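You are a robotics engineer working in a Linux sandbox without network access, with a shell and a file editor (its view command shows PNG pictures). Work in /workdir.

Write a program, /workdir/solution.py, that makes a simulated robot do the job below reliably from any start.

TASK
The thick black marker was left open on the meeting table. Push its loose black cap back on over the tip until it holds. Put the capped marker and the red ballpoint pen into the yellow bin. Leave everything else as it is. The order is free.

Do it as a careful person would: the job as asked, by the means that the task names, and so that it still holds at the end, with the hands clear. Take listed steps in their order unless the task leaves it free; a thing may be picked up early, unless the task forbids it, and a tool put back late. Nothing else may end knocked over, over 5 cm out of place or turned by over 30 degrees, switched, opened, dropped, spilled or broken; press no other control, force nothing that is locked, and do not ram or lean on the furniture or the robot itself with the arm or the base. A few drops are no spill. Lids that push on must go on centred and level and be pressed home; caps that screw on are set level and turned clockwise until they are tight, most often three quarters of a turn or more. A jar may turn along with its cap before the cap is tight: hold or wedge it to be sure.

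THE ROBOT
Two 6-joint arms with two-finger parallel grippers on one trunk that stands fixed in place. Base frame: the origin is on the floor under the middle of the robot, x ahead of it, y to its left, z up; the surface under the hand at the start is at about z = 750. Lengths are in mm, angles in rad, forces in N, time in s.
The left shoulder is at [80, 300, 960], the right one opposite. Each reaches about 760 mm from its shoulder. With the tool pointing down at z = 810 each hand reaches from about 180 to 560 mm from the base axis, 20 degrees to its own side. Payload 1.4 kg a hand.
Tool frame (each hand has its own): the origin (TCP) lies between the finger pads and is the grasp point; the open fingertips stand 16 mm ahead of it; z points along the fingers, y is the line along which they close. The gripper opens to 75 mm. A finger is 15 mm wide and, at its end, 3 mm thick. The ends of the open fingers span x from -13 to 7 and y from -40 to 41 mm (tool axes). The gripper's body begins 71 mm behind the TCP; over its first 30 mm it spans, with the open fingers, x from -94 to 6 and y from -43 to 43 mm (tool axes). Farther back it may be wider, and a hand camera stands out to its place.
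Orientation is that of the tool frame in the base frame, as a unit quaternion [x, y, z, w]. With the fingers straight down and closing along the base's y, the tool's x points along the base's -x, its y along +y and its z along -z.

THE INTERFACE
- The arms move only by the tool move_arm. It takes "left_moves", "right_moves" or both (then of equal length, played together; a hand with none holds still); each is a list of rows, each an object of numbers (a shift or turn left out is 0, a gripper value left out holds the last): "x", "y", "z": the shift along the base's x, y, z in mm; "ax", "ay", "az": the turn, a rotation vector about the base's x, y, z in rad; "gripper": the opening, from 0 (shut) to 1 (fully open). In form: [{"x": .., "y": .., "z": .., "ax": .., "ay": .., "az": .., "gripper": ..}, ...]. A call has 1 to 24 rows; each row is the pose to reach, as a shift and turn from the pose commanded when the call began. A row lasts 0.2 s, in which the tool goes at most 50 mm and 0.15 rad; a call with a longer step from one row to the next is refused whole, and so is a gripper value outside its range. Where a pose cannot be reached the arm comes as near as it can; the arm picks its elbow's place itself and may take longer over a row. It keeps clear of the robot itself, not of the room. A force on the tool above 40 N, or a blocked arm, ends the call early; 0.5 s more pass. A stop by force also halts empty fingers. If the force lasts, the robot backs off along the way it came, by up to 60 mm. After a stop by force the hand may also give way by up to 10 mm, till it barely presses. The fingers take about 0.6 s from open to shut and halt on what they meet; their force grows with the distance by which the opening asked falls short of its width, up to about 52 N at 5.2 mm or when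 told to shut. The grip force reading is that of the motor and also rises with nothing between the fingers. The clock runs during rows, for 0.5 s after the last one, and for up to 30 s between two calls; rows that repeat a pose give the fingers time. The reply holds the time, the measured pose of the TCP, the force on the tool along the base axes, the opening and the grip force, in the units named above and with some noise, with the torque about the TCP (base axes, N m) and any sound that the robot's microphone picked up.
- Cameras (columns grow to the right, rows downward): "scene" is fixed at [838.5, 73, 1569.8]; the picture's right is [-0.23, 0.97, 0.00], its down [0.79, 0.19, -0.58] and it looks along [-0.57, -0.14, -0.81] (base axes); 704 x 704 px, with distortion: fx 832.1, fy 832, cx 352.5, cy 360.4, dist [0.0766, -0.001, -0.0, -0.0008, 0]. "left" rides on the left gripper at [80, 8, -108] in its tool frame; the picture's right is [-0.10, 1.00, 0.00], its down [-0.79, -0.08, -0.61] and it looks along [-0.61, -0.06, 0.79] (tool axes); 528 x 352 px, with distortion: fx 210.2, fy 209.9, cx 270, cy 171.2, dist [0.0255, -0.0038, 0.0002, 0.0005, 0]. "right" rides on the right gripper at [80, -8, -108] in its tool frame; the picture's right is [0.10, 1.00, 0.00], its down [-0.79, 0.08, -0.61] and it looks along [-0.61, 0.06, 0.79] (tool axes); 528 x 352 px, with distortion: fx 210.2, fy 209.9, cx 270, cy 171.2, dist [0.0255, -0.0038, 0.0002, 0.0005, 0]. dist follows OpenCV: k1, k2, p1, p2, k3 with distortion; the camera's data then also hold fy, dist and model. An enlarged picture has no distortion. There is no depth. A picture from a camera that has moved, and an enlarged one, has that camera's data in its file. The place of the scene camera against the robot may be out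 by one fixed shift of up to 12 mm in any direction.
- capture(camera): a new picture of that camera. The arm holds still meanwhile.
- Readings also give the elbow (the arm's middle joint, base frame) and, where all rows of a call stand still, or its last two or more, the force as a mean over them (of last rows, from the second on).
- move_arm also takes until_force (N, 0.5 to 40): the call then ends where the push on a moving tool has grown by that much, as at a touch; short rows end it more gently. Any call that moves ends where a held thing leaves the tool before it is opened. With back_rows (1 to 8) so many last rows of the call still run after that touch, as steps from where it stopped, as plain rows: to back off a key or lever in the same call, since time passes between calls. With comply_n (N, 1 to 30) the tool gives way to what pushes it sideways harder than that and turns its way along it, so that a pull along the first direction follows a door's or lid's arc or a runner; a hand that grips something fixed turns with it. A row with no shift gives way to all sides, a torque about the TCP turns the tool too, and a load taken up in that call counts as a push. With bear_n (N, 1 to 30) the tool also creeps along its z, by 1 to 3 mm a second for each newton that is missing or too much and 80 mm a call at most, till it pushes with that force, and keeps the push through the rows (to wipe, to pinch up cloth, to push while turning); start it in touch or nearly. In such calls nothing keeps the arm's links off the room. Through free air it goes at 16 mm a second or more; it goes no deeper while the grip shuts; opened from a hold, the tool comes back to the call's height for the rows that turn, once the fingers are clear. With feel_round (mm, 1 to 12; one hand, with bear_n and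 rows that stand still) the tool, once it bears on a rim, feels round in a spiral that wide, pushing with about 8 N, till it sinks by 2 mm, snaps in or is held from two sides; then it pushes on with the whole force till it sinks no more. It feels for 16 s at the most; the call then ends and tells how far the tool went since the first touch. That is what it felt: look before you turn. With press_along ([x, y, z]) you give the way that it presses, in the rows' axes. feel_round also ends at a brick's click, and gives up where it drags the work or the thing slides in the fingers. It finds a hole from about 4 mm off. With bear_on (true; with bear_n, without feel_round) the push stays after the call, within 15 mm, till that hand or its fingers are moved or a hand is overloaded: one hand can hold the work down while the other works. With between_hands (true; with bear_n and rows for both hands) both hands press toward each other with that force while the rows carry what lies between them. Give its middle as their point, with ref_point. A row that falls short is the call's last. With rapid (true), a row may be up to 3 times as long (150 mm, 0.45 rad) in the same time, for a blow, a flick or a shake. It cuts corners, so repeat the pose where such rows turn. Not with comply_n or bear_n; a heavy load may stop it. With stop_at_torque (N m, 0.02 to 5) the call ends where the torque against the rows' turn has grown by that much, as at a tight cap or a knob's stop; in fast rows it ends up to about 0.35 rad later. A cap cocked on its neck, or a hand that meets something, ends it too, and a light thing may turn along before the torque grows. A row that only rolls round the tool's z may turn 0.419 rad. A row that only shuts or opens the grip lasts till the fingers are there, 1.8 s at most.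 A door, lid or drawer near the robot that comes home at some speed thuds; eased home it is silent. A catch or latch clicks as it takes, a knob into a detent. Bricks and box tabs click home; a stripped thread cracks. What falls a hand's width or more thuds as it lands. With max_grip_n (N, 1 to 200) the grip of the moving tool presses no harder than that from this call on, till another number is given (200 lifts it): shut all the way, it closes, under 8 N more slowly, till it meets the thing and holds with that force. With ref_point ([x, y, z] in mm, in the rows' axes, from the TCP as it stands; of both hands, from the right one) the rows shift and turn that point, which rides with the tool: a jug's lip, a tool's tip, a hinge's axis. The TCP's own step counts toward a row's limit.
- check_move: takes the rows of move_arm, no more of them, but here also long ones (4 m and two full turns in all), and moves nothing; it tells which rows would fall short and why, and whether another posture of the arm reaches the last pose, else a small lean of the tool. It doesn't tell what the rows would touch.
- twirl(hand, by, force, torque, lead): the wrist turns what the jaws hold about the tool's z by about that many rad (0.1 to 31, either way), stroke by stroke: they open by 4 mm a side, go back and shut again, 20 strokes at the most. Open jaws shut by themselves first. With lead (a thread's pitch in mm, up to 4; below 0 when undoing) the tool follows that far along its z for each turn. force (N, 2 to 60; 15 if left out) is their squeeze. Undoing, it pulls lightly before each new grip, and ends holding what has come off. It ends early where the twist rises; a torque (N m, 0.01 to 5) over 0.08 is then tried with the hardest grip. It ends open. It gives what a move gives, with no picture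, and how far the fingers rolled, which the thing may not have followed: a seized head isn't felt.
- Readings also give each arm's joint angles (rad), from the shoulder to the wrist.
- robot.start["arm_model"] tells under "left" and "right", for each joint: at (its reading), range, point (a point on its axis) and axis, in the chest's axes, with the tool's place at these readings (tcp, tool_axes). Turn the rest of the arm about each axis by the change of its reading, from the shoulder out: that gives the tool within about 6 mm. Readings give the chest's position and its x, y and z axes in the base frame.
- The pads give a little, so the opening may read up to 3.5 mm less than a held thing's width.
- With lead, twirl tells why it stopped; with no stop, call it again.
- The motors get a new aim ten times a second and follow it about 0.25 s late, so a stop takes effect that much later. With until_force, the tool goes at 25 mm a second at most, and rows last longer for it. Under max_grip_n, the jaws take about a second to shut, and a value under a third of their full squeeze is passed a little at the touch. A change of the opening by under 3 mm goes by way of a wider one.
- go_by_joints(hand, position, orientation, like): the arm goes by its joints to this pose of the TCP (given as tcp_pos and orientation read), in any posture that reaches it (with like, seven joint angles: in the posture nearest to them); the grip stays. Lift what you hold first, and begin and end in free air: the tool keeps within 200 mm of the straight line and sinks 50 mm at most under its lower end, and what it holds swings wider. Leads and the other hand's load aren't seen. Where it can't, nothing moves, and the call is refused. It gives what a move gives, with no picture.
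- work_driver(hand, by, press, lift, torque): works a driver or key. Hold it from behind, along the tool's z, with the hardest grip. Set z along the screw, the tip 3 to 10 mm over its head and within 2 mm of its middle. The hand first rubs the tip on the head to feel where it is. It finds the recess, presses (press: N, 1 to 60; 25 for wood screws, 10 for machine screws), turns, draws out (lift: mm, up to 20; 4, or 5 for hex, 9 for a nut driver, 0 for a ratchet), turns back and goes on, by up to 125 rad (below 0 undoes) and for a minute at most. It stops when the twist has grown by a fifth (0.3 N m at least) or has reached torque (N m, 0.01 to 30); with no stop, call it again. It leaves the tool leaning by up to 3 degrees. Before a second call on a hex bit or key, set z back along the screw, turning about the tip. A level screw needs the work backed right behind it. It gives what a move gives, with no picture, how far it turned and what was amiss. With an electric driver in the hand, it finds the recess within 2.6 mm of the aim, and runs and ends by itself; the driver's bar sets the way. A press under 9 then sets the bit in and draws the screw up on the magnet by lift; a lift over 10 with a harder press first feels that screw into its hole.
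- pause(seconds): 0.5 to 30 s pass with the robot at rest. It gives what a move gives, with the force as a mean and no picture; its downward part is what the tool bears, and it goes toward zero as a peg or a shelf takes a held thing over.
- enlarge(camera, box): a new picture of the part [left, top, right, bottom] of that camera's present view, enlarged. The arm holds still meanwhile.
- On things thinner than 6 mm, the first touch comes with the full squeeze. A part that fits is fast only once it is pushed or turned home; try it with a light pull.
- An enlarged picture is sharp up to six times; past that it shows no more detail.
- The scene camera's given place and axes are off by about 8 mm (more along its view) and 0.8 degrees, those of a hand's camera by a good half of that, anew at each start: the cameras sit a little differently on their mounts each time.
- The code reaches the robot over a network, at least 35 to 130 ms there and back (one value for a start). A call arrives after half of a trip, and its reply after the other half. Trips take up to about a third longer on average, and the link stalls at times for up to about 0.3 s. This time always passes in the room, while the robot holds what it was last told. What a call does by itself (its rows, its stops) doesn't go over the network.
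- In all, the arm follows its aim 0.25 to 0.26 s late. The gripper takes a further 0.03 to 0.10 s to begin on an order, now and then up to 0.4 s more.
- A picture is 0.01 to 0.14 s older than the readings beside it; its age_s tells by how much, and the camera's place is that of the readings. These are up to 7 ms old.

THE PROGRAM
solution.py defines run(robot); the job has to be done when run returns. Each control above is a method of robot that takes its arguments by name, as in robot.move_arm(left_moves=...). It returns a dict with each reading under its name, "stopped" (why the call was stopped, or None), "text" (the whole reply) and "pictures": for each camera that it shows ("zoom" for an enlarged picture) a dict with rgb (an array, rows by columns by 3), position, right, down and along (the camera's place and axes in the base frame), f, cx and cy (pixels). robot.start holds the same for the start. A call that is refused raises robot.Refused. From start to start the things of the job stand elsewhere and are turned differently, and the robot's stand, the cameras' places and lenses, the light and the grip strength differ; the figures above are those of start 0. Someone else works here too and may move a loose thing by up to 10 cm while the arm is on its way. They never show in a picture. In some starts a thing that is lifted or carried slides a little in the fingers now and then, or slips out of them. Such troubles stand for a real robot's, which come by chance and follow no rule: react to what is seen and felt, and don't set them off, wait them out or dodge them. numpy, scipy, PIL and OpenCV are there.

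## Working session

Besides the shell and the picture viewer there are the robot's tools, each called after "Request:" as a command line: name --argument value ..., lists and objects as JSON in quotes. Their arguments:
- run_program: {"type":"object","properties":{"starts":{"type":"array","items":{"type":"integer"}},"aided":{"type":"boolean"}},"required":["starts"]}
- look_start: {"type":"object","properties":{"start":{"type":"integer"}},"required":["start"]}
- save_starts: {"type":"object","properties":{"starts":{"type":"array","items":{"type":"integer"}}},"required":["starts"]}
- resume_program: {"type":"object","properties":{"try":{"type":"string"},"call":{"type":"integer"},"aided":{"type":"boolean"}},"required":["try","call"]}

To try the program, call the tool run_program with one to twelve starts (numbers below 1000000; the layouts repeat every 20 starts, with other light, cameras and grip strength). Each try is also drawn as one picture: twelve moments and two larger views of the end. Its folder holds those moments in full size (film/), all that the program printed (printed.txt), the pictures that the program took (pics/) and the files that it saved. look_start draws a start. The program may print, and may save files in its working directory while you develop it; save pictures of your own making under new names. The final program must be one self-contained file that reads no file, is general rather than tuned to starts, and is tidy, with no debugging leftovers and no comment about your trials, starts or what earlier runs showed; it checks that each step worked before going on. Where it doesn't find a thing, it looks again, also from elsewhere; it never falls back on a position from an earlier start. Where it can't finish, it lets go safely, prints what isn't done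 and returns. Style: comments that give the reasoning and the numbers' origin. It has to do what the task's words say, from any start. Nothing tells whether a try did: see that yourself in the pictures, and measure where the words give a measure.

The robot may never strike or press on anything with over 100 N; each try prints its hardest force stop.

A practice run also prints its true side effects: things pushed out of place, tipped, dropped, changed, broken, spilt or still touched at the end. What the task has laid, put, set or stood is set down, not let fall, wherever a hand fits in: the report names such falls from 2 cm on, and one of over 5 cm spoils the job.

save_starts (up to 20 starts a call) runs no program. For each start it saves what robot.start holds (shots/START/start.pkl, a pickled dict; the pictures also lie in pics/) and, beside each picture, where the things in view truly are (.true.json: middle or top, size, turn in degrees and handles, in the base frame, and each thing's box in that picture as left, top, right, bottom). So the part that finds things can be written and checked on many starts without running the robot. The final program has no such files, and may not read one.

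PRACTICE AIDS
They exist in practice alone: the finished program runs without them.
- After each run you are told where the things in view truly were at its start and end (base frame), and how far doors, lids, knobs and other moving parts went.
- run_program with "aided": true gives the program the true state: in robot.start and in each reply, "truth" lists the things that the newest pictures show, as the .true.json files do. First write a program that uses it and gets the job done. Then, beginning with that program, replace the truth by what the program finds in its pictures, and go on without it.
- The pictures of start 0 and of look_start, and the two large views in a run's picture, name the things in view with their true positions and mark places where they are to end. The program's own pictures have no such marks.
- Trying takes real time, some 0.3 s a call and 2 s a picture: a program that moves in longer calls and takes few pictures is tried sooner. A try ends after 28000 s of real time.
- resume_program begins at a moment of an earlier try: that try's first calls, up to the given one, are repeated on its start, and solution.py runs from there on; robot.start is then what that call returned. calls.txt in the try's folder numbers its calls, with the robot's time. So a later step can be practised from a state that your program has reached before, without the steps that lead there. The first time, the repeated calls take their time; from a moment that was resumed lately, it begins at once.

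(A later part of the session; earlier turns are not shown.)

```bash
cd /workdir && cat src/30_vision.py src/35_search.py
```

```text
# ---------------------------------------------------------------- pictures

NEAR = 15.0  # a camera sees nothing nearer than this


def sample(image, uv):
    """Bilinear values of a picture at any array of pixel places."""
    flat = uv.reshape(-1, 2).astype(np.float32)
    flat = np.pad(flat, ((0, -len(flat) % 1024), (0, 0))).reshape(-1, 1024, 2)
    out = cv2.remap(image, flat, None, cv2.INTER_LINEAR, borderMode=cv2.BORDER_REPLICATE)
    count = uv.size // 2
    return out.reshape(flat.shape[0] * 1024, -1)[:count].reshape(uv.shape[:-1] + (-1,))


class View:
    """A picture with the pose of its camera, which may be off by about tilt rad round a pivot."""

    def __init__(self, picture, camera, pivot, tilt):
        self.rgb = np.asarray(picture["rgb"], np.float32)
        self.position, self.axes, self.pivot, self.tilt = camera.p, camera.R.T, pivot, tilt
        self.f = np.array([picture["f"], picture.get("fy", picture["f"])], float)
        self.centre = np.array([picture["cx"], picture["cy"]], float)
        self.k = np.array(picture.get("dist", (0, 0))[:2], float)
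        self.free = np.ones(self.rgb.shape[:2], np.uint8)  # pixels that nothing known hides
        self.free[[0, 1, -2, -1]] = self.free[:, [0, 1, -2, -1]] = 0
        self.layers = {}
        self.ground = TABLE  # the height of what the things in it lie on

    def depth(self, points):
        return (points - self.position) @ self.axes[2]

    def distort(self, xy):
        r2 = np.minimum((xy ** 2).sum(-1, keepdims=True), 3.0)  # the lens model ends outside the picture
        return self.centre + self.f * xy * (1 + self.k[0] * r2 + self.k[1] * r2 ** 2)

    def project(self, points):
        q = (np.asarray(points, float) - self.position) @ self.axes.T
        return self.distort(q[..., :2] / np.maximum(q[..., 2:], NEAR))

    def rays(self, uv):
        xy = seen = (np.asarray(uv, float) - self.centre) / self.f
        for _ in range(5):
            r2 = (xy ** 2).sum(-1, keepdims=True)
            xy = seen / (1 + self.k[0] * r2 + self.k[1] * r2 ** 2)
        return unit(xy @ self.axes[:2] + self.axes[2])

    def on_plane(self, uv, z):
        d = self.rays(uv)
        return self.position + d * (z - self.position[2]) / np.minimum(d[..., 2:], -1e-3)

    def scale(self, point):
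        """Pixels per mm at a point."""
        return self.f[0] / max(self.depth(point), 30.0)

    def frame(self, points, margin):
        """A box of the picture's own shape round these points and margin mm more, or None if it gains little."""
        size = np.array(self.free.shape[::-1])
        uv = np.clip(self.project(points), 0, size)
        share = max((np.ptp(uv, axis=0) + 2 * margin * self.scale(points.mean(0))) / size)
        half = size * max(share, 1 / 5) / 2  # enlarging stays sharp up to six times
        middle = np.clip((uv.min(0) + uv.max(0)) / 2, half, size - half)
        return [int(v) for v in np.r_[middle - half, middle + half]] if share < 0.85 else None

    def hide(self, parts, margin):
        """Leave out the pixels that these convex parts cover, and margin mm round them."""
        for part in parts:
            q = (part - self.position) @ self.axes.T
            q = (q[:, None] + margin * box((-1, 1), (-1, 1), (0,))).reshape(-1, 3)
            a, b = q[q[:, 2] > NEAR, None], q[q[:, 2] <= NEAR]  # cut off what lies behind the camera
            q = np.vstack([a[:, 0], (a + (b - a) * (a[..., 2:] - NEAR) / (a - b)[..., 2:]).reshape(-1, 3)])
            if len(q):
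                uv = np.rint(self.distort(q[:, :2] / q[:, 2:])).astype(np.int32)
                cv2.fillConvexPoly(self.free, cv2.convexHull(uv), 0)

    def hide_balls(self, centres, radii):
        for centre, radius, uv in zip(centres, radii, self.project(centres)):
            if self.depth(centre) > radius:
                cv2.circle(self.free, tuple(int(v) for v in uv), int(radius * self.scale(centre)), 0, -1)

    def shows(self, uv):
        h, w = self.free.shape
        return self.free[np.clip(np.rint(uv[..., 1]), 0, h - 1).astype(int),
                         np.clip(np.rint(uv[..., 0]), 0, w - 1).astype(int)] > 0

    def layer(self, colour, blur):
        """Ratios and logarithms of the colours, which the light changes little."""
        key = colour, max(0.5, round(blur * 2) / 2)
        if key not in self.layers:
            r, g, b = cv2.split(cv2.GaussianBlur(self.rgb, (0, 0), key[1]))
            if colour == "black":  # brightness, and two hues for where the black plastic shines
                image = cv2.merge([np.log(np.maximum(np.maximum(r, g), b) + 8),
                                   1.5 * np.log((g + 20) / (r + 20)), 0.7 * np.log((b + 20) / (g + 20))])
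            elif colour == "red":
                image = np.maximum(2 * (r - g) / (r + g + b + 20), 0)
            else:
                image = np.maximum(3 * (np.minimum(r, 1.3 * g) - b) / (r + g + b + 20) - 0.3, 0)
            self.layers[key] = image
        return self.layers[key]

    def contrast(self, colour, inside, outside, blur):
        """How much the pairs of pixels look like a thing of that colour before something else."""
        image = self.layer(colour, blur)
        d = sample(image, outside) - sample(image, inside)
        if colour != "black":
            return np.maximum(-d[..., 0], 0)
        brighter = np.maximum(d[..., 0], -0.25 * d[..., 0])
        return np.sqrt(brighter ** 2 + d[..., 1] ** 2 + d[..., 2] ** 2)

    def edge(self, colour, uv, normal, reach):
        return self.contrast(colour, uv - reach * normal, uv + reach * normal, reach / 1.5)


def outline(view, shape, pose, spacing):
    """Points (own axes) about spacing mm apart on a shape's outline, and their outward normals in the picture."""
    parts = shape.parts + shape.blank
    pixels = [view.project(pose(part)) for part in parts]
    hulls = [cv2.convexHull(uv.astype(np.float32), returnPoints=False).ravel() for uv in pixels]
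    sides = []
    for uv, hull in zip(pixels, hulls):
        d = np.roll(uv[hull], -1, axis=0) - uv[hull]
        sides.append((uv[hull], unit(np.column_stack([d[:, 1], -d[:, 0]])), np.linalg.norm(d, axis=1)))
    step = spacing * view.scale(pose.p)
    # Only its ends tell where along itself a slender thing lies, so they get more points.
    lengthwise = unit(np.diff(view.project(pose([-X, X])), axis=0)[0])
    stress = np.ptp(shape.ends) / (4 * shape.radius) if shape.radius else 0.0
    points, normals = [], []
    for i, part in enumerate(shape.parts):
        corners, (_, normal, length) = part[hulls[i]], sides[i]
        length = length * (1 + stress * (normal @ lengthwise) ** 4)
        run = np.r_[0, np.cumsum(length)]
        at = np.arange(step / 2, run[-1], max(step, run[-1] / 400))
        k = np.minimum(np.searchsorted(run, at) - 1, len(length) - 1)
        share = ((at - run[k]) / np.maximum(length[k], 1e-9))[:, None]
        P = corners[k] + share * (np.roll(corners, -1, axis=0)[k] - corners[k])
        probe = view.project(pose(P)) + 0.3 * step * normal[k]
        keep = view.depth(pose(P)) > 20
        for j, (start, n, _) in enumerate(sides):
            if j != i:
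                keep &= (probe @ n.T - (start * n).sum(1)).max(1) > 0
        points.append(P[keep])
        normals.append(normal[k][keep])
    facing = pose.inverse()(view.position)
    for x, way in shape.rings:
        a = np.arctan2(facing[2], facing[1]) + span(0.7, spacing / shape.radius / 2)
        P = np.column_stack([np.full(len(a), x), shape.radius * np.cos(a), shape.radius * np.sin(a)])
        points.append(P)
        normals.append(unit(view.project(pose(P + way * X)) - view.project(pose(P))))
    return np.vstack(points), np.vstack(normals)


class Fit:
    """A shape laid over a picture: score is the mean strength of its outline (0 to 1), seen the share in view."""

    def __init__(self, values, pose, score, seen):
        self.values, self.pose, self.score, self.seen = values, pose, score, seen


def best_fit(fits):
    return max(filter(None, fits), key=lambda found: found.score, default=None)


def fit(view, colour, trace, place, start, sigma, shifts, coarse, tries=3):
    """Find the values for which an outline lies best on the picture's edges.

    place(values) gives the pose and trace(pose) the outline; sigma tells how far each value may stray
    from start. The shifts from start are tried first, with edges blurred to coarse mm. The best few are
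    then drawn to the nearest edges by least squares, searching ever closer round the outline.
    """
    start, sigma = np.array(start, float), np.array(sigma, float)
    nudge = np.minimum(sigma, 1.0) * 1e-2
    scale = view.scale(place(start).p)
    fine = max(1.3, 0.12 * coarse * scale)

    def slopes(values, points):
        here = place(values)(points)
        return here, np.array([(place(values + d)(points) - here) / d.sum() for d in np.diag(nudge)])

    def rate(uv, normals, reach):
        shown = view.shows(uv)
        strength = np.tanh(view.edge(colour, uv, normals, reach) / 0.35) * shown
        return strength.sum(-1) / np.maximum(shown.sum(-1), 1), shown.mean(-1)

    points, normals = trace(place(start))
    if len(points) < 8:
        return None
    few = slice(None, None, max(1, len(points) // 90))
    here, slope = slopes(start, points[few])
    score, seen = rate(view.project(here + np.tensordot(shifts, slope, 1)), normals[few], max(1.3, coarse * scale))
    # What is hidden counts as a weak edge, so that a sliver in view cannot win.
    merit = score * seen + 0.3 * (1 - seen) - 0.01 * ((shifts / sigma) ** 2).sum(1)
    best, best_merit = None, -np.inf
    for _ in range(tries):
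        top = merit.argmax()
        if merit[top] == -np.inf:
            break
        values = start + shifts[top]
        merit[np.abs(np.tensordot(shifts - shifts[top], slope[:, ::6], 1)).max((1, 2)) < 2.5 * coarse] = -np.inf
        for search in np.array([1.5, 1.0, 0.7, 0.5, 0.35, 0.25]) * coarse * scale + 1.0:
            points, normals = trace(place(values))
            here, lean = slopes(values, points)
            uv = view.project(here)
            along = np.linspace(-search, search, 17)
            strength = view.edge(colour, uv[:, None] + along[:, None] * normals[:, None], normals[:, None],
                                 max(fine, search / 4))
            peak = np.clip((strength * np.exp(-0.35 * (along / search) ** 2)).argmax(1), 1, 15)
            a, b, c = (strength[np.arange(len(uv)), peak + d] for d in (-1, 0, 1))
            miss = along[peak] + np.clip((c - a) / np.maximum(4 * b - 2 * a - 2 * c, 1e-6), -1, 1) * search / 8
            trust = np.tanh(b / 0.35) ** 2 * view.shows(uv)
            J = ((view.project(here + lean * nudge[:, None, None]) - uv) * normals).sum(-1).T / nudge
            change = np.zeros(len(start))
            for _ in range(4):
                # Neighbouring points err alike, so each counts as if it were some pixels unsure.
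                weight = trust / (1 + ((miss - J @ change) / (0.35 * search)) ** 2) ** 2 / (1.5 * fine) ** 2
                change = np.linalg.solve((J.T * weight) @ J + np.diag(sigma ** -2),
                                         J.T @ (weight * miss) - (values - start) / sigma ** 2)
            values = values + change
        pose = place(values)
        points, normals = trace(pose)
        # Shiny plastic mirrors the table along its rim, so the verdict looks some way to either side.
        score, seen = rate(view.project(pose(points)), normals, max(1.5 * fine, 0.8 * scale))
        total = score * seen + 0.3 * (1 - seen) - 0.01 * (((values - start) / sigma) ** 2).sum()
        if total > best_merit:
            best, best_merit = Fit(values, pose, float(score), float(seen)), total
    return best


def fit_camera_shift(view, gap):
    """How far the fingers lie from where a hand's camera (view in tool axes) expects them."""
    points, ahead = [], []
    for side in (-1, 1):
        corners = finger_points(FINGER_EDGE, gap, side)[::side]
        for a, b in zip(corners[:-1], corners[1:]):
            for share in np.linspace(0.1, 0.9, 8):
                points.append(a + share * (b - a))
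                ahead.append(points[-1] + 0.01 * (b - a))
    points, ahead = np.array(points), np.array(ahead)

    def trace(pose):
        d = view.project(pose(ahead)) - view.project(pose(points))
        return points, unit(np.column_stack([-d[:, 1], d[:, 0]]))

    # The mounts are given as off by about 4.5 mm; the search spans more than twice that.
    shifts = lattice(span(10, 1), span(10, 1), span(12, 3)) @ view.axes
    return fit(view, "black", trace, Pose, np.zeros(3), [6, 6, 6], shifts, 1.2)


def fit_in_air(view, shape, guess, side, pivot, slack, coarse):
    """Fit a round thing near its guessed pose.

    slack holds how far it may be off: in mm along itself, toward side and square to both, then in rad
    about side and about that third direction. The turns go round pivot.
    """
    frame = pose_along(pivot, guess.axis, side).R

    def place(v):
        return guess.turned(turn(frame @ (0, v[3], v[4])), pivot).shifted(frame @ v[:3])

    # Only what moves the outline much in the picture needs to be searched.
    reach = np.abs(np.array(shape.ends) - (pivot - guess.p) @ guess.axis).max()
    sight = unit(pivot - view.position) @ frame
    shown = np.sqrt(1 - sight[[0, 1, 2, 2, 1]] ** 2) * [1, 1, 1, reach / 2, reach / 2]
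    shifts = lattice(*[span(half, coarse / max(share, 0.1)) for half, share in zip(slack, shown)])
    return fit(view, shape.colour, lambda pose: outline(view, shape, pose, 1.0), place, np.zeros(5),
               np.maximum(slack, [1.5, 1.5, 1.5, 0.03, 0.03]), shifts, coarse)


# ---------------------------------------------------------------- finding things on the table

UPRIGHT = pose_along((0, 0, 0), -Z, X).R  # the cap on its mouth
WORK_AREA = (150, 700), (-520, 520)  # x and y within which an arm can pick a thing up


def resting(shape, x, y, heading, standing=False, ground=TABLE):
    """The pose of a shape that lies, or stands, on the table."""
    height = ground + (MOUTH if standing else shape.radius)
    return Pose(np.stack(np.broadcast_arrays(x, y, height), -1),
                turn_about(Z, heading) @ (UPRIGHT if standing else np.eye(3)))


def is_standing(pose):
    return abs(pose.axis[2]) > 0.7


def fit_on_table(view, shape, guess, slack, swing, coarse, tries=3, tilt=(0, 0)):
    """Fit a shape near its guessed pose, within slack mm and swing rad. The result's pose is the level one.

    tilt is the camera's tilt against its reading, if an earlier fit has shown it.
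    """
    def level_pose(v):
        return Pose(guess.p + v[:3], turn(v[3] * Z) @ guess.R)

    def place(v):  # to a camera that is tilted against its reading, the table seems tilted
        return level_pose(v).turned(turn((v[4], v[5], 0)), view.pivot)

    reach = max(abs(shape.ends[0]), 20) if shape.radius else 120
    # From close by, a long thing's length in the picture depends much on the hand's height.
    heights = span(8, 4) if view.position[2] - TABLE < 200 and reach > 30 else [0]
    shifts = lattice(span(slack, coarse), span(slack, coarse), heights, span(swing, 1.5 * coarse / reach), [0], [0])
    # A hand's height reads up to 7 mm off.
    sigma = [2 * slack, 2 * slack, 4, max(2 * swing, 1e-3), view.tilt, view.tilt]
    found = best_fit(fit(view, shape.colour, lambda pose: outline(view, look, pose, reach / 40 + 0.5), place,
                         np.r_[0, 0, 0, 0, tilt], sigma, shifts, coarse, tries)
                     for look in ((CAP, SHINY_CAP) if is_standing(guess) else (shape,)))
    if found:
        found.seeming, found.pose = found.pose, level_pose(found.values)
    return found


def right_colour(view, shape, found):
    """A shadow or the red pen can have a black thing's outline, but not its colour."""
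    if shape is PEN:
        return True
    body = view.project(found.seeming(lattice(np.linspace(*shape.ends, 16)[1:-1], span(4, 4), span(4, 4))))
    body = body[view.shows(body)]
    if len(body) == 0 or sample(view.layer("red", 1.0), body).mean() > 0.25:
        return False
    # The darkest third of the cap is at least three times darker than the table; twice is asked for.
    brightness = view.layer("black", 1.0)
    darker = np.median(brightness[view.free > 0, 0]) - np.percentile(sample(brightness, body)[:, 0], 33)
    return shape is not CAP or darker > np.log(2.1)


def rod_merits(view, shape, poses):
    """A quick test of many poses of a round thing: does it stand out along both sides and at both ends?"""
    sight = unit(poses.p - view.position)
    side = unit(np.cross(poses.axis, sight))[:, None]
    ahead = np.cross(sight[:, None], side)  # the way its axis runs in the picture
    cos = np.abs((poses.axis * sight).sum(-1))[:, None, None]
    low, high = shape.ends
    stations = np.r_[-59, np.linspace(2, high - 22, 5)] if shape.rings else np.linspace(low + 6, high - 6, 6)
    blur = 1.3 * view.scale(np.median(poses.p, 0))

    def test(inside, *outsides):
        inside, outsides = view.project(inside), [view.project(o) for o in outsides]
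        strength = np.min([view.contrast(shape.colour, inside, o, blur) for o in outsides], 0)
        shown = np.all([view.shows(uv) for uv in [inside] + outsides], 0)
        return np.where(shown, np.tanh(strength / 0.4), 0.3).mean(1)

    middle = poses(stations[:, None] * X)
    merit = test(middle, middle + side * (shape.radius + 5), middle - side * (shape.radius + 5))
    beyond = ahead * np.sign((ahead[:, 0] * poses.axis).sum(-1))[:, None, None] * (6 + shape.radius * cos)
    ends = test(poses([(low + 5) * X, (high - 7) * X]), poses([low * X, high * X]) + beyond * [[-1], [1]])
    if shape.rings:  # the white label between the black parts
        return 0.45 * merit + 0.2 * ends + 0.35 * test(poses([-59 * X, 3 * X]), poses([-42 * X, -12 * X]),
                                                       poses([-34 * X, -22 * X]))
    return 0.6 * merit + 0.4 * ends


def spot(view, shape, near=None):
    """All that looks like this shape on the table (within near = (place, mm), if given), the best first."""
    image = view.layer(shape.colour, 1.0)
    image = -image[..., 0] if shape.colour == "black" else image
    size = int(30 * view.f[0] / (view.position[2] - TABLE)) | 1  # only what is narrower than this is of interest
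    image = cv2.morphologyEx(image, cv2.MORPH_TOPHAT, np.ones((size, size), np.uint8))
    pixels = np.argwhere((image > 0.3) & (view.free > 0))[:, ::-1]
    guesses = []
    for standing in (False, True) if shape is CAP else (False,):
        height = resting(shape, 0, 0, 0, standing, view.ground).p[2]
        seeds = np.unique(np.rint(view.on_plane(pixels, height)[:, :2] / 3.5) * 3.5, axis=0)
        seeds = seeds[np.all([(seeds[:, i] > lo) & (seeds[:, i] < hi) for i, (lo, hi) in enumerate(WORK_AREA)], 0)]
        if near is not None:
            seeds = seeds[np.linalg.norm(seeds - near[0][:2], axis=1) < near[1]]
        if not len(seeds):
            continue
        seeds = seeds[::len(seeds) // 4000 + 1]
        headings = [0.0] if standing else np.arange(12) * np.pi / 12 if shape is CAP else np.arange(60) * np.pi / 30
        # A seed on the marker is taken as the middle of its black barrel.
        tried = [resting(shape, *seeds.T, h, standing, view.ground) * Pose(-15 * X * bool(shape.rings))
                 for h in headings]
        merits = np.array([rod_merits(view, shape, poses) for poses in tried])
        for _ in range(3):
            h, k = np.unravel_index(merits.argmax(), merits.shape)
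            if merits[h, k] < 0.5:
                break
            guesses.append((merits[h, k], tried[h][k]))
            merits[:, np.linalg.norm(seeds - seeds[k], axis=1) < 0.6 * shape.ends[1] + 10] = 0
    found = []
    for merit, guess in guesses:
        coarse = max(2.0, 1.3 / view.scale(guess.p))
        swing = 0 if is_standing(guess) else 0.25 if shape is CAP else 0.06
        result = fit_on_table(view, shape, guess, 12 if swing < 0.2 else 6, swing, coarse, 1)
        if result and result.seen > 0.45 and right_colour(view, shape, result):
            result.score = (result.score + merit) / 2
            found.append(result)
    return sorted(found, key=lambda result: -result.score)


def spot_bin(view):
    """The bin: first the pose whose shadow best covers the yellow patch, then its outline."""
    yellow = ((view.layer("yellow", 1.0) > 0.35) & (view.free > 0)).astype(np.uint8)
    yellow = cv2.morphologyEx(yellow, cv2.MORPH_OPEN, np.ones((7, 7), np.uint8))  # pencils are too thin
    pixels = np.argwhere(yellow)[::7, ::-1]
    if len(pixels) < 200:
        return None
    middle = np.median(view.on_plane(pixels, TABLE + 55), 0)
    patch, free = yellow[::4, ::4] > 0, view.free[::4, ::4] > 0
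    corners = np.vstack(BIN.parts)

    def overlaps(places):
        out = []
        for uv in view.project(resting(BIN, *places.T)(corners)) / 4:
            shadow = np.zeros(patch.shape, np.uint8)
            cv2.fillConvexPoly(shadow, cv2.convexHull(np.rint(np.clip(uv, -2000, 2000)).astype(np.int32)), 1)
            shadow = (shadow > 0) & free
            out.append((shadow & patch).sum() / (shadow | patch).sum())
        return np.array(out)

    places = lattice(middle[0] + span(75, 25), middle[1] + span(75, 25), np.arange(24) * np.pi / 12)
    first = places[overlaps(places).argmax()]
    best = None
    for quarter in range(4):  # turned by a quarter or a half, the bin looks much the same
        place = first + [0, 0, quarter * np.pi / 2]
        for step in (12, 5):
            places = place + lattice(span(2 * step, step), span(2 * step, step), span(step / 60, step / 120))
            place = places[overlaps(places).argmax()]
        found = fit_on_table(view, BIN, resting(BIN, *place), 10, 0.05, 5.0, 1)
        if found and found.seen > 0.25 and (best is None or found.score > best.score):
            best = found
    return best


def spot_clutter(view):
    """Places on the table where something small lies: what differs from the median of its surroundings."""
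    size = int(40 * view.f[0] / (view.position[2] - TABLE)) | 1
    picture = cv2.GaussianBlur(view.rgb, (0, 0), 1.0)
    ground = cv2.medianBlur(picture.astype(np.uint8), size).astype(np.float32)
    odd = np.abs(np.log((picture + 10) / (ground + 10))).max(2) > 0.4
    yellow = cv2.morphologyEx((view.layer("yellow", 1.0) > 0.2).astype(np.uint8), cv2.MORPH_OPEN, np.ones((7, 7)))
    pixels = np.argwhere(odd & (view.free > 0) & (cv2.dilate(yellow, np.ones((11, 11))) == 0))[:, ::-1]
    places = np.unique(np.rint(view.on_plane(pixels, TABLE + 4) / 10) * 10, axis=0)
    return places[np.all([(places[:, i] > lo) & (places[:, i] < hi) for i, (lo, hi) in enumerate(WORK_AREA)], 0)]
```

```bash
cd /workdir && cat src/40_arms.py src/50_rig.py
```

```text
# ---------------------------------------------------------------- the arms and the room round them

MOVING_JOINTS = [0, 1, 3, 4, 5, 6]  # the third of the seven readings is a stand-in
# Friction makes each joint trail its order. This is how far (rad) it stays behind after turning back,
# fitted to some thousand moves; at the shoulder it amounts to 11 mm.
BACKLASH = np.array([0.006, 0.022, 0.016, 0.014, 0.010, 0.010])
SIDE = {"left": 1, "right": -1}
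PLATE = box((-40, 178), (-420, 420), (825, 893))  # what the arms stand on, measured in the scene pictures
COLUMN = box((-35, 75), (-45, 45), (893, 1700))


class Arm:
    """Kinematics from the given arm model: a swivel, three parallel hinges, a side hinge and a roll."""

    def __init__(self, model, chest):
        self.at = np.array(model["at"])[MOVING_JOINTS]
        self.range = np.array(model["range"])[MOVING_JOINTS]
        self.axes = unit(np.array(model["axis"])[MOVING_JOINTS])
        self.points = np.array(model["point"])[MOVING_JOINTS] + chest
        self.tool = Pose(np.array(model["tcp"]) + chest,
                         Rotation.from_matrix(np.array(model["tool_axes"]).T).as_matrix())
        # The last two axes meet in the wrist.
        self.wrist = self.points[5] + self.axes[5] * ((self.points[4] - self.points[5]) @ self.axes[5])

    def forward(self, joints):
        pose = Pose()
        for axis, point, angle in zip(self.axes, self.points, np.moveaxis(joints - self.at, -1, 0)):
            pose = pose * Pose().turned(turn_about(axis, angle), point)
        return pose * self.tool

    def solve(self, tool):
        """For tool poses: the joints, how far (rad) they stay from their limits, and balls that cover the arm."""
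        swivel_axis, hinge, _, _, side_axis, roll_axis = self.axes
        foot, shoulder, elbow, knuckle, housing, _ = self.points
        wrist = tool(self.tool.inverse()(self.wrist))
        swivel = angle_about(swivel_axis, self.wrist - foot, wrist - foot)
        back = turn_about(swivel_axis, -swivel)
        rest = back @ tool.R @ self.tool.R.T
        pointing = rotate(rest, roll_axis)
        zero = np.arctan2(hinge @ roll_axis, hinge @ np.cross(side_axis, roll_axis))
        way = np.sign(np.cos(zero))
        side = way * (np.arcsin(np.clip(pointing @ hinge, -1, 1)) - np.arcsin(hinge @ roll_axis))
        side_turn = turn_about(side_axis, side)
        pitch = angle_about(hinge, rotate(side_turn, roll_axis), pointing)
        pitch_turn = turn_about(hinge, pitch)
        roll = angle_about(roll_axis, side_axis, rotate((pitch_turn @ side_turn).swapaxes(-1, -2) @ rest, side_axis))
        goal = foot + rotate(back, wrist - foot) - rotate(pitch_turn, self.wrist - knuckle) - shoulder
        upper, fore = elbow - shoulder, knuckle - elbow
        a, b, c = np.linalg.norm(upper), np.linalg.norm(fore), np.linalg.norm(goal, axis=-1)
        bend = np.arccos(np.clip((c * c - a * a - b * b) / (2 * a * b), -1, 1)) - angle_about(hinge, upper, fore)
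        lift = angle_about(hinge, upper + rotate(turn_about(hinge, bend), fore), goal)
        joints = self.at + wrap(np.stack([swivel, lift, bend, pitch - lift - bend, side, roll], -1))
        spare = np.minimum(joints - self.range[:, 0], self.range[:, 1] - joints).min(-1)
        spare = np.minimum(spare, (a + b - c) / 100)  # near full stretch, count 10 mm of reach as 0.1 rad
        elbow_now = shoulder + rotate(turn_about(hinge, lift), upper)
        centres = [shoulder + 0 * goal, (shoulder + elbow_now) / 2]
        centres += [elbow_now + share * (shoulder + goal - elbow_now) for share in (0, 0.25, 0.5, 0.75, 1)]
        centres.append(shoulder + goal + rotate(pitch_turn, housing - knuckle))
        centres = np.stack(centres, -2) - foot
        return joints, spare, foot + centres @ back


ARM_RADII = np.array([60, 50, 55, 45, 45, 45, 50, 44.0])


def hand_balls(hand, gap):
    """Balls (x, y, z, radius; tool axes) that cover a hand. The first eight are the fingertips."""
    tips = [[x, y, z, 1.5] for x, y, z in ((5, 1.5, 14.5), (-9, 1.5, 14.5), (2, 3, 0), (-17, 2, 0))]
    finger = [[0, 5, -15, 5], [-28, 3, -15, 3], [0, 11, -30, 6], [-40, 3, -28, 4], [0, 18, -45, 7],
              [-58, 4, -42, 4], [0, 25, -62, 7], [-30, 12, -45, 6], [-88, 7, -62, 6], [-45, 18, -62, 7]]
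    balls = [[x, side * (y + gap / 2), z, r] for x, y, z, r in tips + finger for side in (-1, 1)]
    balls += [[x, y, -81, 10] for x in np.linspace(-84, -4, 5) for y in np.linspace(-33, 33, 4)
              if abs(x + 44) > 30 or abs(y) > 30]
    balls += [[x, y, z, 3] for x in (-91, 3) for y in (-40, 40) for z in (-74, -88)]
    balls += [[-44, 0, z, 31] for z in (-105, -125, -145, -165)] + [[-88, 0, -112, 18]]
    camera = CAMERA_AT[hand] + [7, 0, -9]  # a cube of 22 mm on a boom
    balls += [[*camera, 18]] + [[*(camera + share * ([-20, 0, -125] - camera)), 7] for share in np.arange(2, 9) / 9]
    return np.array(balls, float)


def thing_balls(shape):
    xs = np.linspace(shape.ends[0] + 5, shape.ends[1] - 5, 7)
    return np.column_stack([xs, 0 * xs, 0 * xs, 0 * xs + shape.radius])


def box_distance(points, corners):
    return np.linalg.norm(np.maximum(np.maximum(corners.min(0) - points, points - corners.max(0)), 0), axis=-1)


def bin_distance(points, bin_pose, enter):
    """Distance to the bin, which counts as solid unless the hand is to enter it. Overhangs reach the table."""
    x, y, z = np.moveaxis((points - bin_pose.p) @ bin_pose.R, -1, 0)
    top = np.maximum(z - 110, 0.81 * (x - 79) + 0.58 * (z - 110))  # the sides slope down to the low front
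    gaps = np.stack([np.maximum(-120 - x, x - 120), np.abs(y) - 80, top])
    outside = np.linalg.norm(np.maximum(gaps, 0), axis=0) + np.minimum(gaps.max(0), 0)
    if not enter:
        return outside
    front = np.where(z < 60, 0.85 * (83 + 0.6 * np.maximum(z, 0) - x), np.hypot(116 - x, z - 55) * np.sign(116 - x))
    return np.maximum(outside, np.minimum(np.minimum(x + 101, 72 - np.abs(y)), front))


def in_bin(point, bin_pose):
    x, y, _ = bin_pose.inverse()(point)
    return -103 < x < 110 and abs(y) < 75


def hand_over(heading, lean=0.0, tip=0.0):
    """Tool axes with the camera's side toward heading. Lean swings the fingers that way, tip swings them sideways."""
    down = np.diag([1.0, -1.0, -1.0])
    return turn_about(Z, heading) @ turn_about(X, tip) @ turn_about(Y, -np.asarray(lean)) @ down


# ---------------------------------------------------------------- moving and looking

OPEN = 75.0  # the gripper's full opening
STRIDE, SWING = 30.0, 0.1  # the longest shift and turn in a row
CARRY = 45.0  # nothing loose on the table, but the bin, is higher than the standing cap
AMPLE = 25.0  # clearance (mm) that covers the errors of a hand's reading and of what it has seen
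ENOUGH = 8.0  # the least clearance that a hand is sent into, once its own camera has seen the place


class Setback(Exception):
    """A step has not worked; the job takes stock and tries again."""


Route = collections.namedtuple("Route", "cost way room rise draw bulge")


class Item:
    def __init__(self, name, shape):
        self.name, self.shape = name, shape
        self.pose = None  # where it was last seen or let go
        self.regrasps = 0  # how often it has been laid down to get a better hold


class Hand:
    def __init__(self, name, start):
        self.name = name
        self.arm = Arm(start["arm_model"][name], np.array(start["chest position"]))
        self.item = None  # what it holds
        self.grasp = None  # the pose of that in tool axes
        self.trail = np.zeros(6)  # how far each joint's order is ahead of it
        self.tilt = np.eye(3)  # the turn from the hand's true bearing to its reading, as last seen
        self.read(start)
        self.home = self.pose
        mount = Rotation.from_matrix(np.array(CAMERA_AXES[name]).T).as_matrix()
        self.mount = Pose(CAMERA_AT[name], mount)
        fingers = fit_camera_shift(View(start["pictures"][name], self.mount, np.zeros(3), 0.0), self.gap)
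        if fingers and fingers.score > 0.7:
            self.mount = self.mount.shifted(-fingers.values)

    def read(self, reply):
        orientation = Rotation.from_quat(reply[self.name + "_orientation"]).as_matrix()
        self.pose = Pose(reply[self.name + "_tcp_pos"], orientation)
        self.gap = reply[self.name + "_finger_gap"]

    @property
    def held(self):
        return self.pose * self.grasp

    @property
    def load(self):
        return (self.item.shape, self.grasp) if self.item else None

    def lead(self, poses):
        """The orders that make the arm follow these poses: a joint that turns back is led by its backlash."""
        joints = self.arm.solve(stack([self.pose] + poses))[0]
        before, orders = self.trail, []
        for pose, was, now in zip(poses, joints, joints[1:]):
            self.trail = np.clip(self.trail + now - was, -BACKLASH / 2, BACKLASH / 2)
            orders.append(pose * self.arm.forward(now).inverse() * self.arm.forward(now + self.trail - before))
        return orders

    def spare(self, tools):
        """How far (rad) the joints stay from their limits, with the hand truly at these poses."""
        return self.arm.solve(tools.turned(self.tilt, tools.p))[1]

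    def balls(self, tools, gap, load):
        """Centres and radii of the balls that cover load, hand and arm, and the joints' spare way."""
        balls = hand_balls(self.name, gap)
        if load:
            carried = thing_balls(load[0])
            balls = np.vstack([np.column_stack([load[1](carried[:, :3]), carried[:, 3]]), balls])
        _, spare, arm = self.arm.solve(tools)
        return np.concatenate([tools(balls[:, :3]), arm], -2), np.r_[balls[:, 3], ARM_RADII], spare


def line(a, b, step):
    """Poses from a to b. A row may go 50 mm and 0.15 rad, of which the backlash may take a third."""
    distance, angle = a.off(b)
    count = int(max(1, np.ceil(distance / min(step, STRIDE)), np.ceil(angle / SWING)))
    return [a.toward(b, k / count) for k in range(1, count + 1)]


def row(start, pose):
    values = np.r_[pose.p - start.p, turn_vector(pose.R @ start.R.T)]
    return dict(zip(("x", "y", "z", "ax", "ay", "az"), values.tolist()))


class Rig:
    """The robot, with what is known of the room round it."""

    def __init__(self, robot):
        self.robot = robot
        self.hands = [Hand(name, robot.start) for name in ("left", "right")]
        self.lenses = robot.start["pictures"]
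        scene = self.lenses["scene"]
        self.scene = Pose(scene["position"], np.column_stack([scene[k] for k in ("right", "down", "along")]))
        self.bin = None
        self.heard = ""
        self.random = np.random.default_rng(0)  # so that a second try at something is not the same as the first

    def other(self, hand):
        return self.hands[hand is self.hands[0]]

    def note(self, reply):
        self.heard += "".join(text for text in reply["text"].splitlines() if text.startswith("heard"))
        for hand in self.hands:
            hand.read(reply)

    def move(self, hand, rows, **options):
        """Play rows, and check that they ran to their end and that all that was held still is."""
        reply = self.robot.move_arm(**{hand.name + "_moves": rows}, **options)
        self.note(reply)
        if reply["stopped"] and any(each.item for each in self.hands):
            self.note(self.robot.pause(seconds=0.5))  # fingers that have lost their load need time to shut
        for each in self.hands:
            if each.item and each.gap < each.item.shape.radius:
                item, each.item.pose, each.item = each.item, each.held, None
                raise Setback(f"the {item.name} slipped out of the {each.name} hand")
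        if reply["stopped"]:
            raise Setback(f"the {hand.name} arm was stopped: {reply['stopped']}")

    def send(self, hand, way, step=STRIDE, gap=None):
        """Follow a list of poses. Rows count from the reading, so what the soft arm lags is made up next time."""
        while way:
            poses = [hand.pose]
            for pose in way:
                poses += line(poses[-1], pose, step)
            now, way = poses[1:24], poses[24:]
            rows = [row(hand.pose, pose) for pose in hand.lead(now if way else now + now[-1:])]  # a row to come to rest
            if gap is not None:
                rows[0]["gripper"] = gap / OPEN
            self.move(hand, rows)
            distance, angle = hand.pose.off(now[-1])
            if distance > 35 or angle > 0.25:  # several times what the soft joints account for
                raise Setback(f"the {hand.name} arm does not get where it is sent")

    def settle(self, hand, goal, within=1.5, step=15.0, tries=3):
        """Go straight to a pose; the joints' friction leaves errors that take a correction or two."""
        for _ in range(tries):
            distance, angle = hand.pose.off(goal)
            if distance < within and angle < within / 80:
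                break
            self.send(hand, [goal], step)

    def grip(self, hand, gap):
        self.move(hand, [{"gripper": min(gap / OPEN, 1.0)}] * 2)

    def shut(self, hand):
        """Softly first, so that a round thing settles between the pads rather than shooting out; then firmly."""
        for force in (5, 200):
            self.move(hand, [{"gripper": 0.0}] * 2, max_grip_n=force)

    def room(self, hand, tools, gap, load=None, low=False, other=None):
        """The least clearance (mm) at poses of the tool; 0.1 rad before a joint's limit counts as 10 mm.

        With low, the hand is at work: it may enter the bin, and fingertips and load may meet the table.
        other is the other hand's (centres, radii), if that is not to be taken as parked.
        """
        centres, radii, spare = hand.balls(tools, gap, load)
        height = centres[..., 2] - TABLE + (15 if low else AMPLE - CARRY)
        if low:
            height[..., :8 + 7 * bool(load)] = np.inf
        gaps = np.minimum(height, box_distance(centres, COLUMN))
        gaps[..., :-8] = np.minimum(gaps, box_distance(centres, PLATE))[..., :-8]  # the arm stands on the plate
        if self.bin:
            gaps = np.minimum(gaps, bin_distance(centres, self.bin, low))
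        idle = self.other(hand)
        others, other_radii = idle.balls(idle.home, OPEN, None)[:2] if other is None else other
        if len(others):
            near = box_distance(centres, others) < radii + other_radii.max() + 2 * AMPLE
            gaps[near] = np.minimum(gaps[near], (cdist(centres[near], others) - other_radii).min(1, initial=np.inf))
        return np.minimum((gaps - radii).min(-1), 100 * spare)

    def travel(self, hand, goal, gap=None):
        """Go through free air: up if need be, over by the joints (so that the wrist turns the right way), down."""
        idle = self.other(hand)
        other = idle.balls(idle.pose, idle.gap, idle.load)[:2]

        def route(rise, draw, bulge=0.0):
            # An arm near full stretch can only rise if it also draws in toward its shoulder.
            top = max(hand.pose.p[2], goal.p[2]) + rise
            a, b = (end.shifted(max(top - end.p[2], 0) * (Z + draw * unit(across(hand.arm.points[0] - end.p, Z))))
                    for end in (hand.pose, goal))
            first, last = hand.arm.solve(stack([a, b]))[0]
            share = np.linspace(0, 1, 60)[:, None]
            over = hand.arm.forward(first + share * (last - first) + 4 * share * (1 - share) * bulge)
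            way = stack([hand.pose.toward(a, k / 8) for k in range(8)] + [over[k] for k in range(60)]
                        + [b.toward(goal, k / 8) for k in range(1, 9)])
            room = self.room(hand, way, max(hand.gap, gap or 0), hand.load, other=other)
            length = np.linalg.norm(np.diff(way.p, axis=0), axis=1).sum()
            return Route((np.maximum(AMPLE + 5 - room, 0) ** 2).sum() + 0.8 * length, way, room, rise, draw, bulge)

        plain = [route(-100, 0)] + [route(rise, draw) for rise in (0, 30, 60, 100, 150) for draw in (0, 0.8)]
        best = min(plain, key=lambda each: each.cost)
        for k in range(150):  # detours: each one strays at random from the best so far
            if best.room.min() >= min(AMPLE - 10, best.room[0] - 2, best.room[-1] - 2):
                break
            stray = self.random.normal(0, (1.0, 0.3)[k % 2], 8)
            best = min(best, route(best.rise + 40 * stray[0], best.draw + 0.5 * stray[1], best.bulge + 0.25 * stray[2:]),
                       key=lambda each: each.cost)
        if best.room.min() < min(0, best.room[0]) - 2:
            raise Setback(f"the {hand.name} hand has no free way")
        way = best.way
        stops = [hand.pose]  # as few as keep to the route
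        for k in range(1, len(way.p) - 1):
            distance, angle = stops[-1].off(way[k + 1])
            if distance > STRIDE or angle > SWING:
                stops.append(way[k])
        self.send(hand, stops[1:] + [goal], gap=gap)

    def park(self, hand):
        if hand.pose.off(hand.home)[0] > 20:
            self.travel(hand, hand.home)

    def touch_down(self, hand, goal):
        """Lower the hand till fingertips or load meet the ground, which is expected at goal."""
        self.settle(hand, goal.shifted(10 * Z), within=2.5, step=20.0)
        # A stop on force would be fooled by the joints' friction; a bearing push allows for it.
        self.move(hand, [{"z": 0}] * 8, bear_n=3, press_along=[0, 0, -1])

    def look(self, hand=None, at=None, margin=0.0):
        """A picture of a hand's camera, or else the scene's, enlarged round the points at if these are given.

        What the robot itself covers is left out.
        """
        name = hand.name if hand else "scene"
        # The scene camera is given as off by 0.8 degrees, a hand by 2 to 6.
        camera = (hand.pose * hand.mount, hand.pose.p, 0.04) if hand else (self.scene, self.scene.p, 0.01)
        zoom = None if at is None else View(self.lenses[name], *camera).frame(at, margin)
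        if zoom is None:
            view = View(self.robot.capture(camera=name)["pictures"][name], *camera)
        else:
            view = View(self.robot.enlarge(camera=name, box=zoom)["pictures"]["zoom"], *camera)
        if hand:
            view.hide([hand.pose(part) for part in hand_parts(hand.gap)], 1.0)
        return view

    def look_at_table(self, hand=None, at=None, margin=0.0):
        """As look, but with all of the robot and its loads left out."""
        view = self.look(hand, at, margin)
        view.hide([PLATE, COLUMN], 12)
        for each in self.hands:
            if each is not hand:
                view.hide([each.pose(part) for part in hand_parts(each.gap)], 12)
                centres, radii, _ = each.balls(each.pose, each.gap, each.load)
                view.hide_balls(centres, radii + 12)
            elif each.item:
                view.hide([each.held(part) for part in each.item.shape.parts + each.item.shape.blank], 4)
        return view

    def refit_grasp(self, hand, view):
        """See how a thing lies in the fingers; they let it slide and swing only in their own plane."""
        pad = hand.pose(PAD)
        pivot = pad - across(pad - hand.held.p, hand.held.axis)
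        best = None
        for along, aside, swing in ((3, 1.5, 0.03), (24, 8, 0.4)):
            found = fit_in_air(view, hand.item.shape, hand.held, hand.pose.R[:, 1], pivot,
                               (along, 1, aside, swing, 0.02), 1.5)
            if found and found.seen > 0.1 and found.score > (best.score + 0.05 if best else 0.5):
                best = found
            if best and best.score > 0.9:
                break
        if best:
            hand.grasp = hand.pose.inverse() * best.pose
        return best is not None

    def check_grasp(self, hand):
        return self.refit_grasp(hand, self.look(hand, hand.held(np.outer(hand.item.shape.ends, X)), 30))
```

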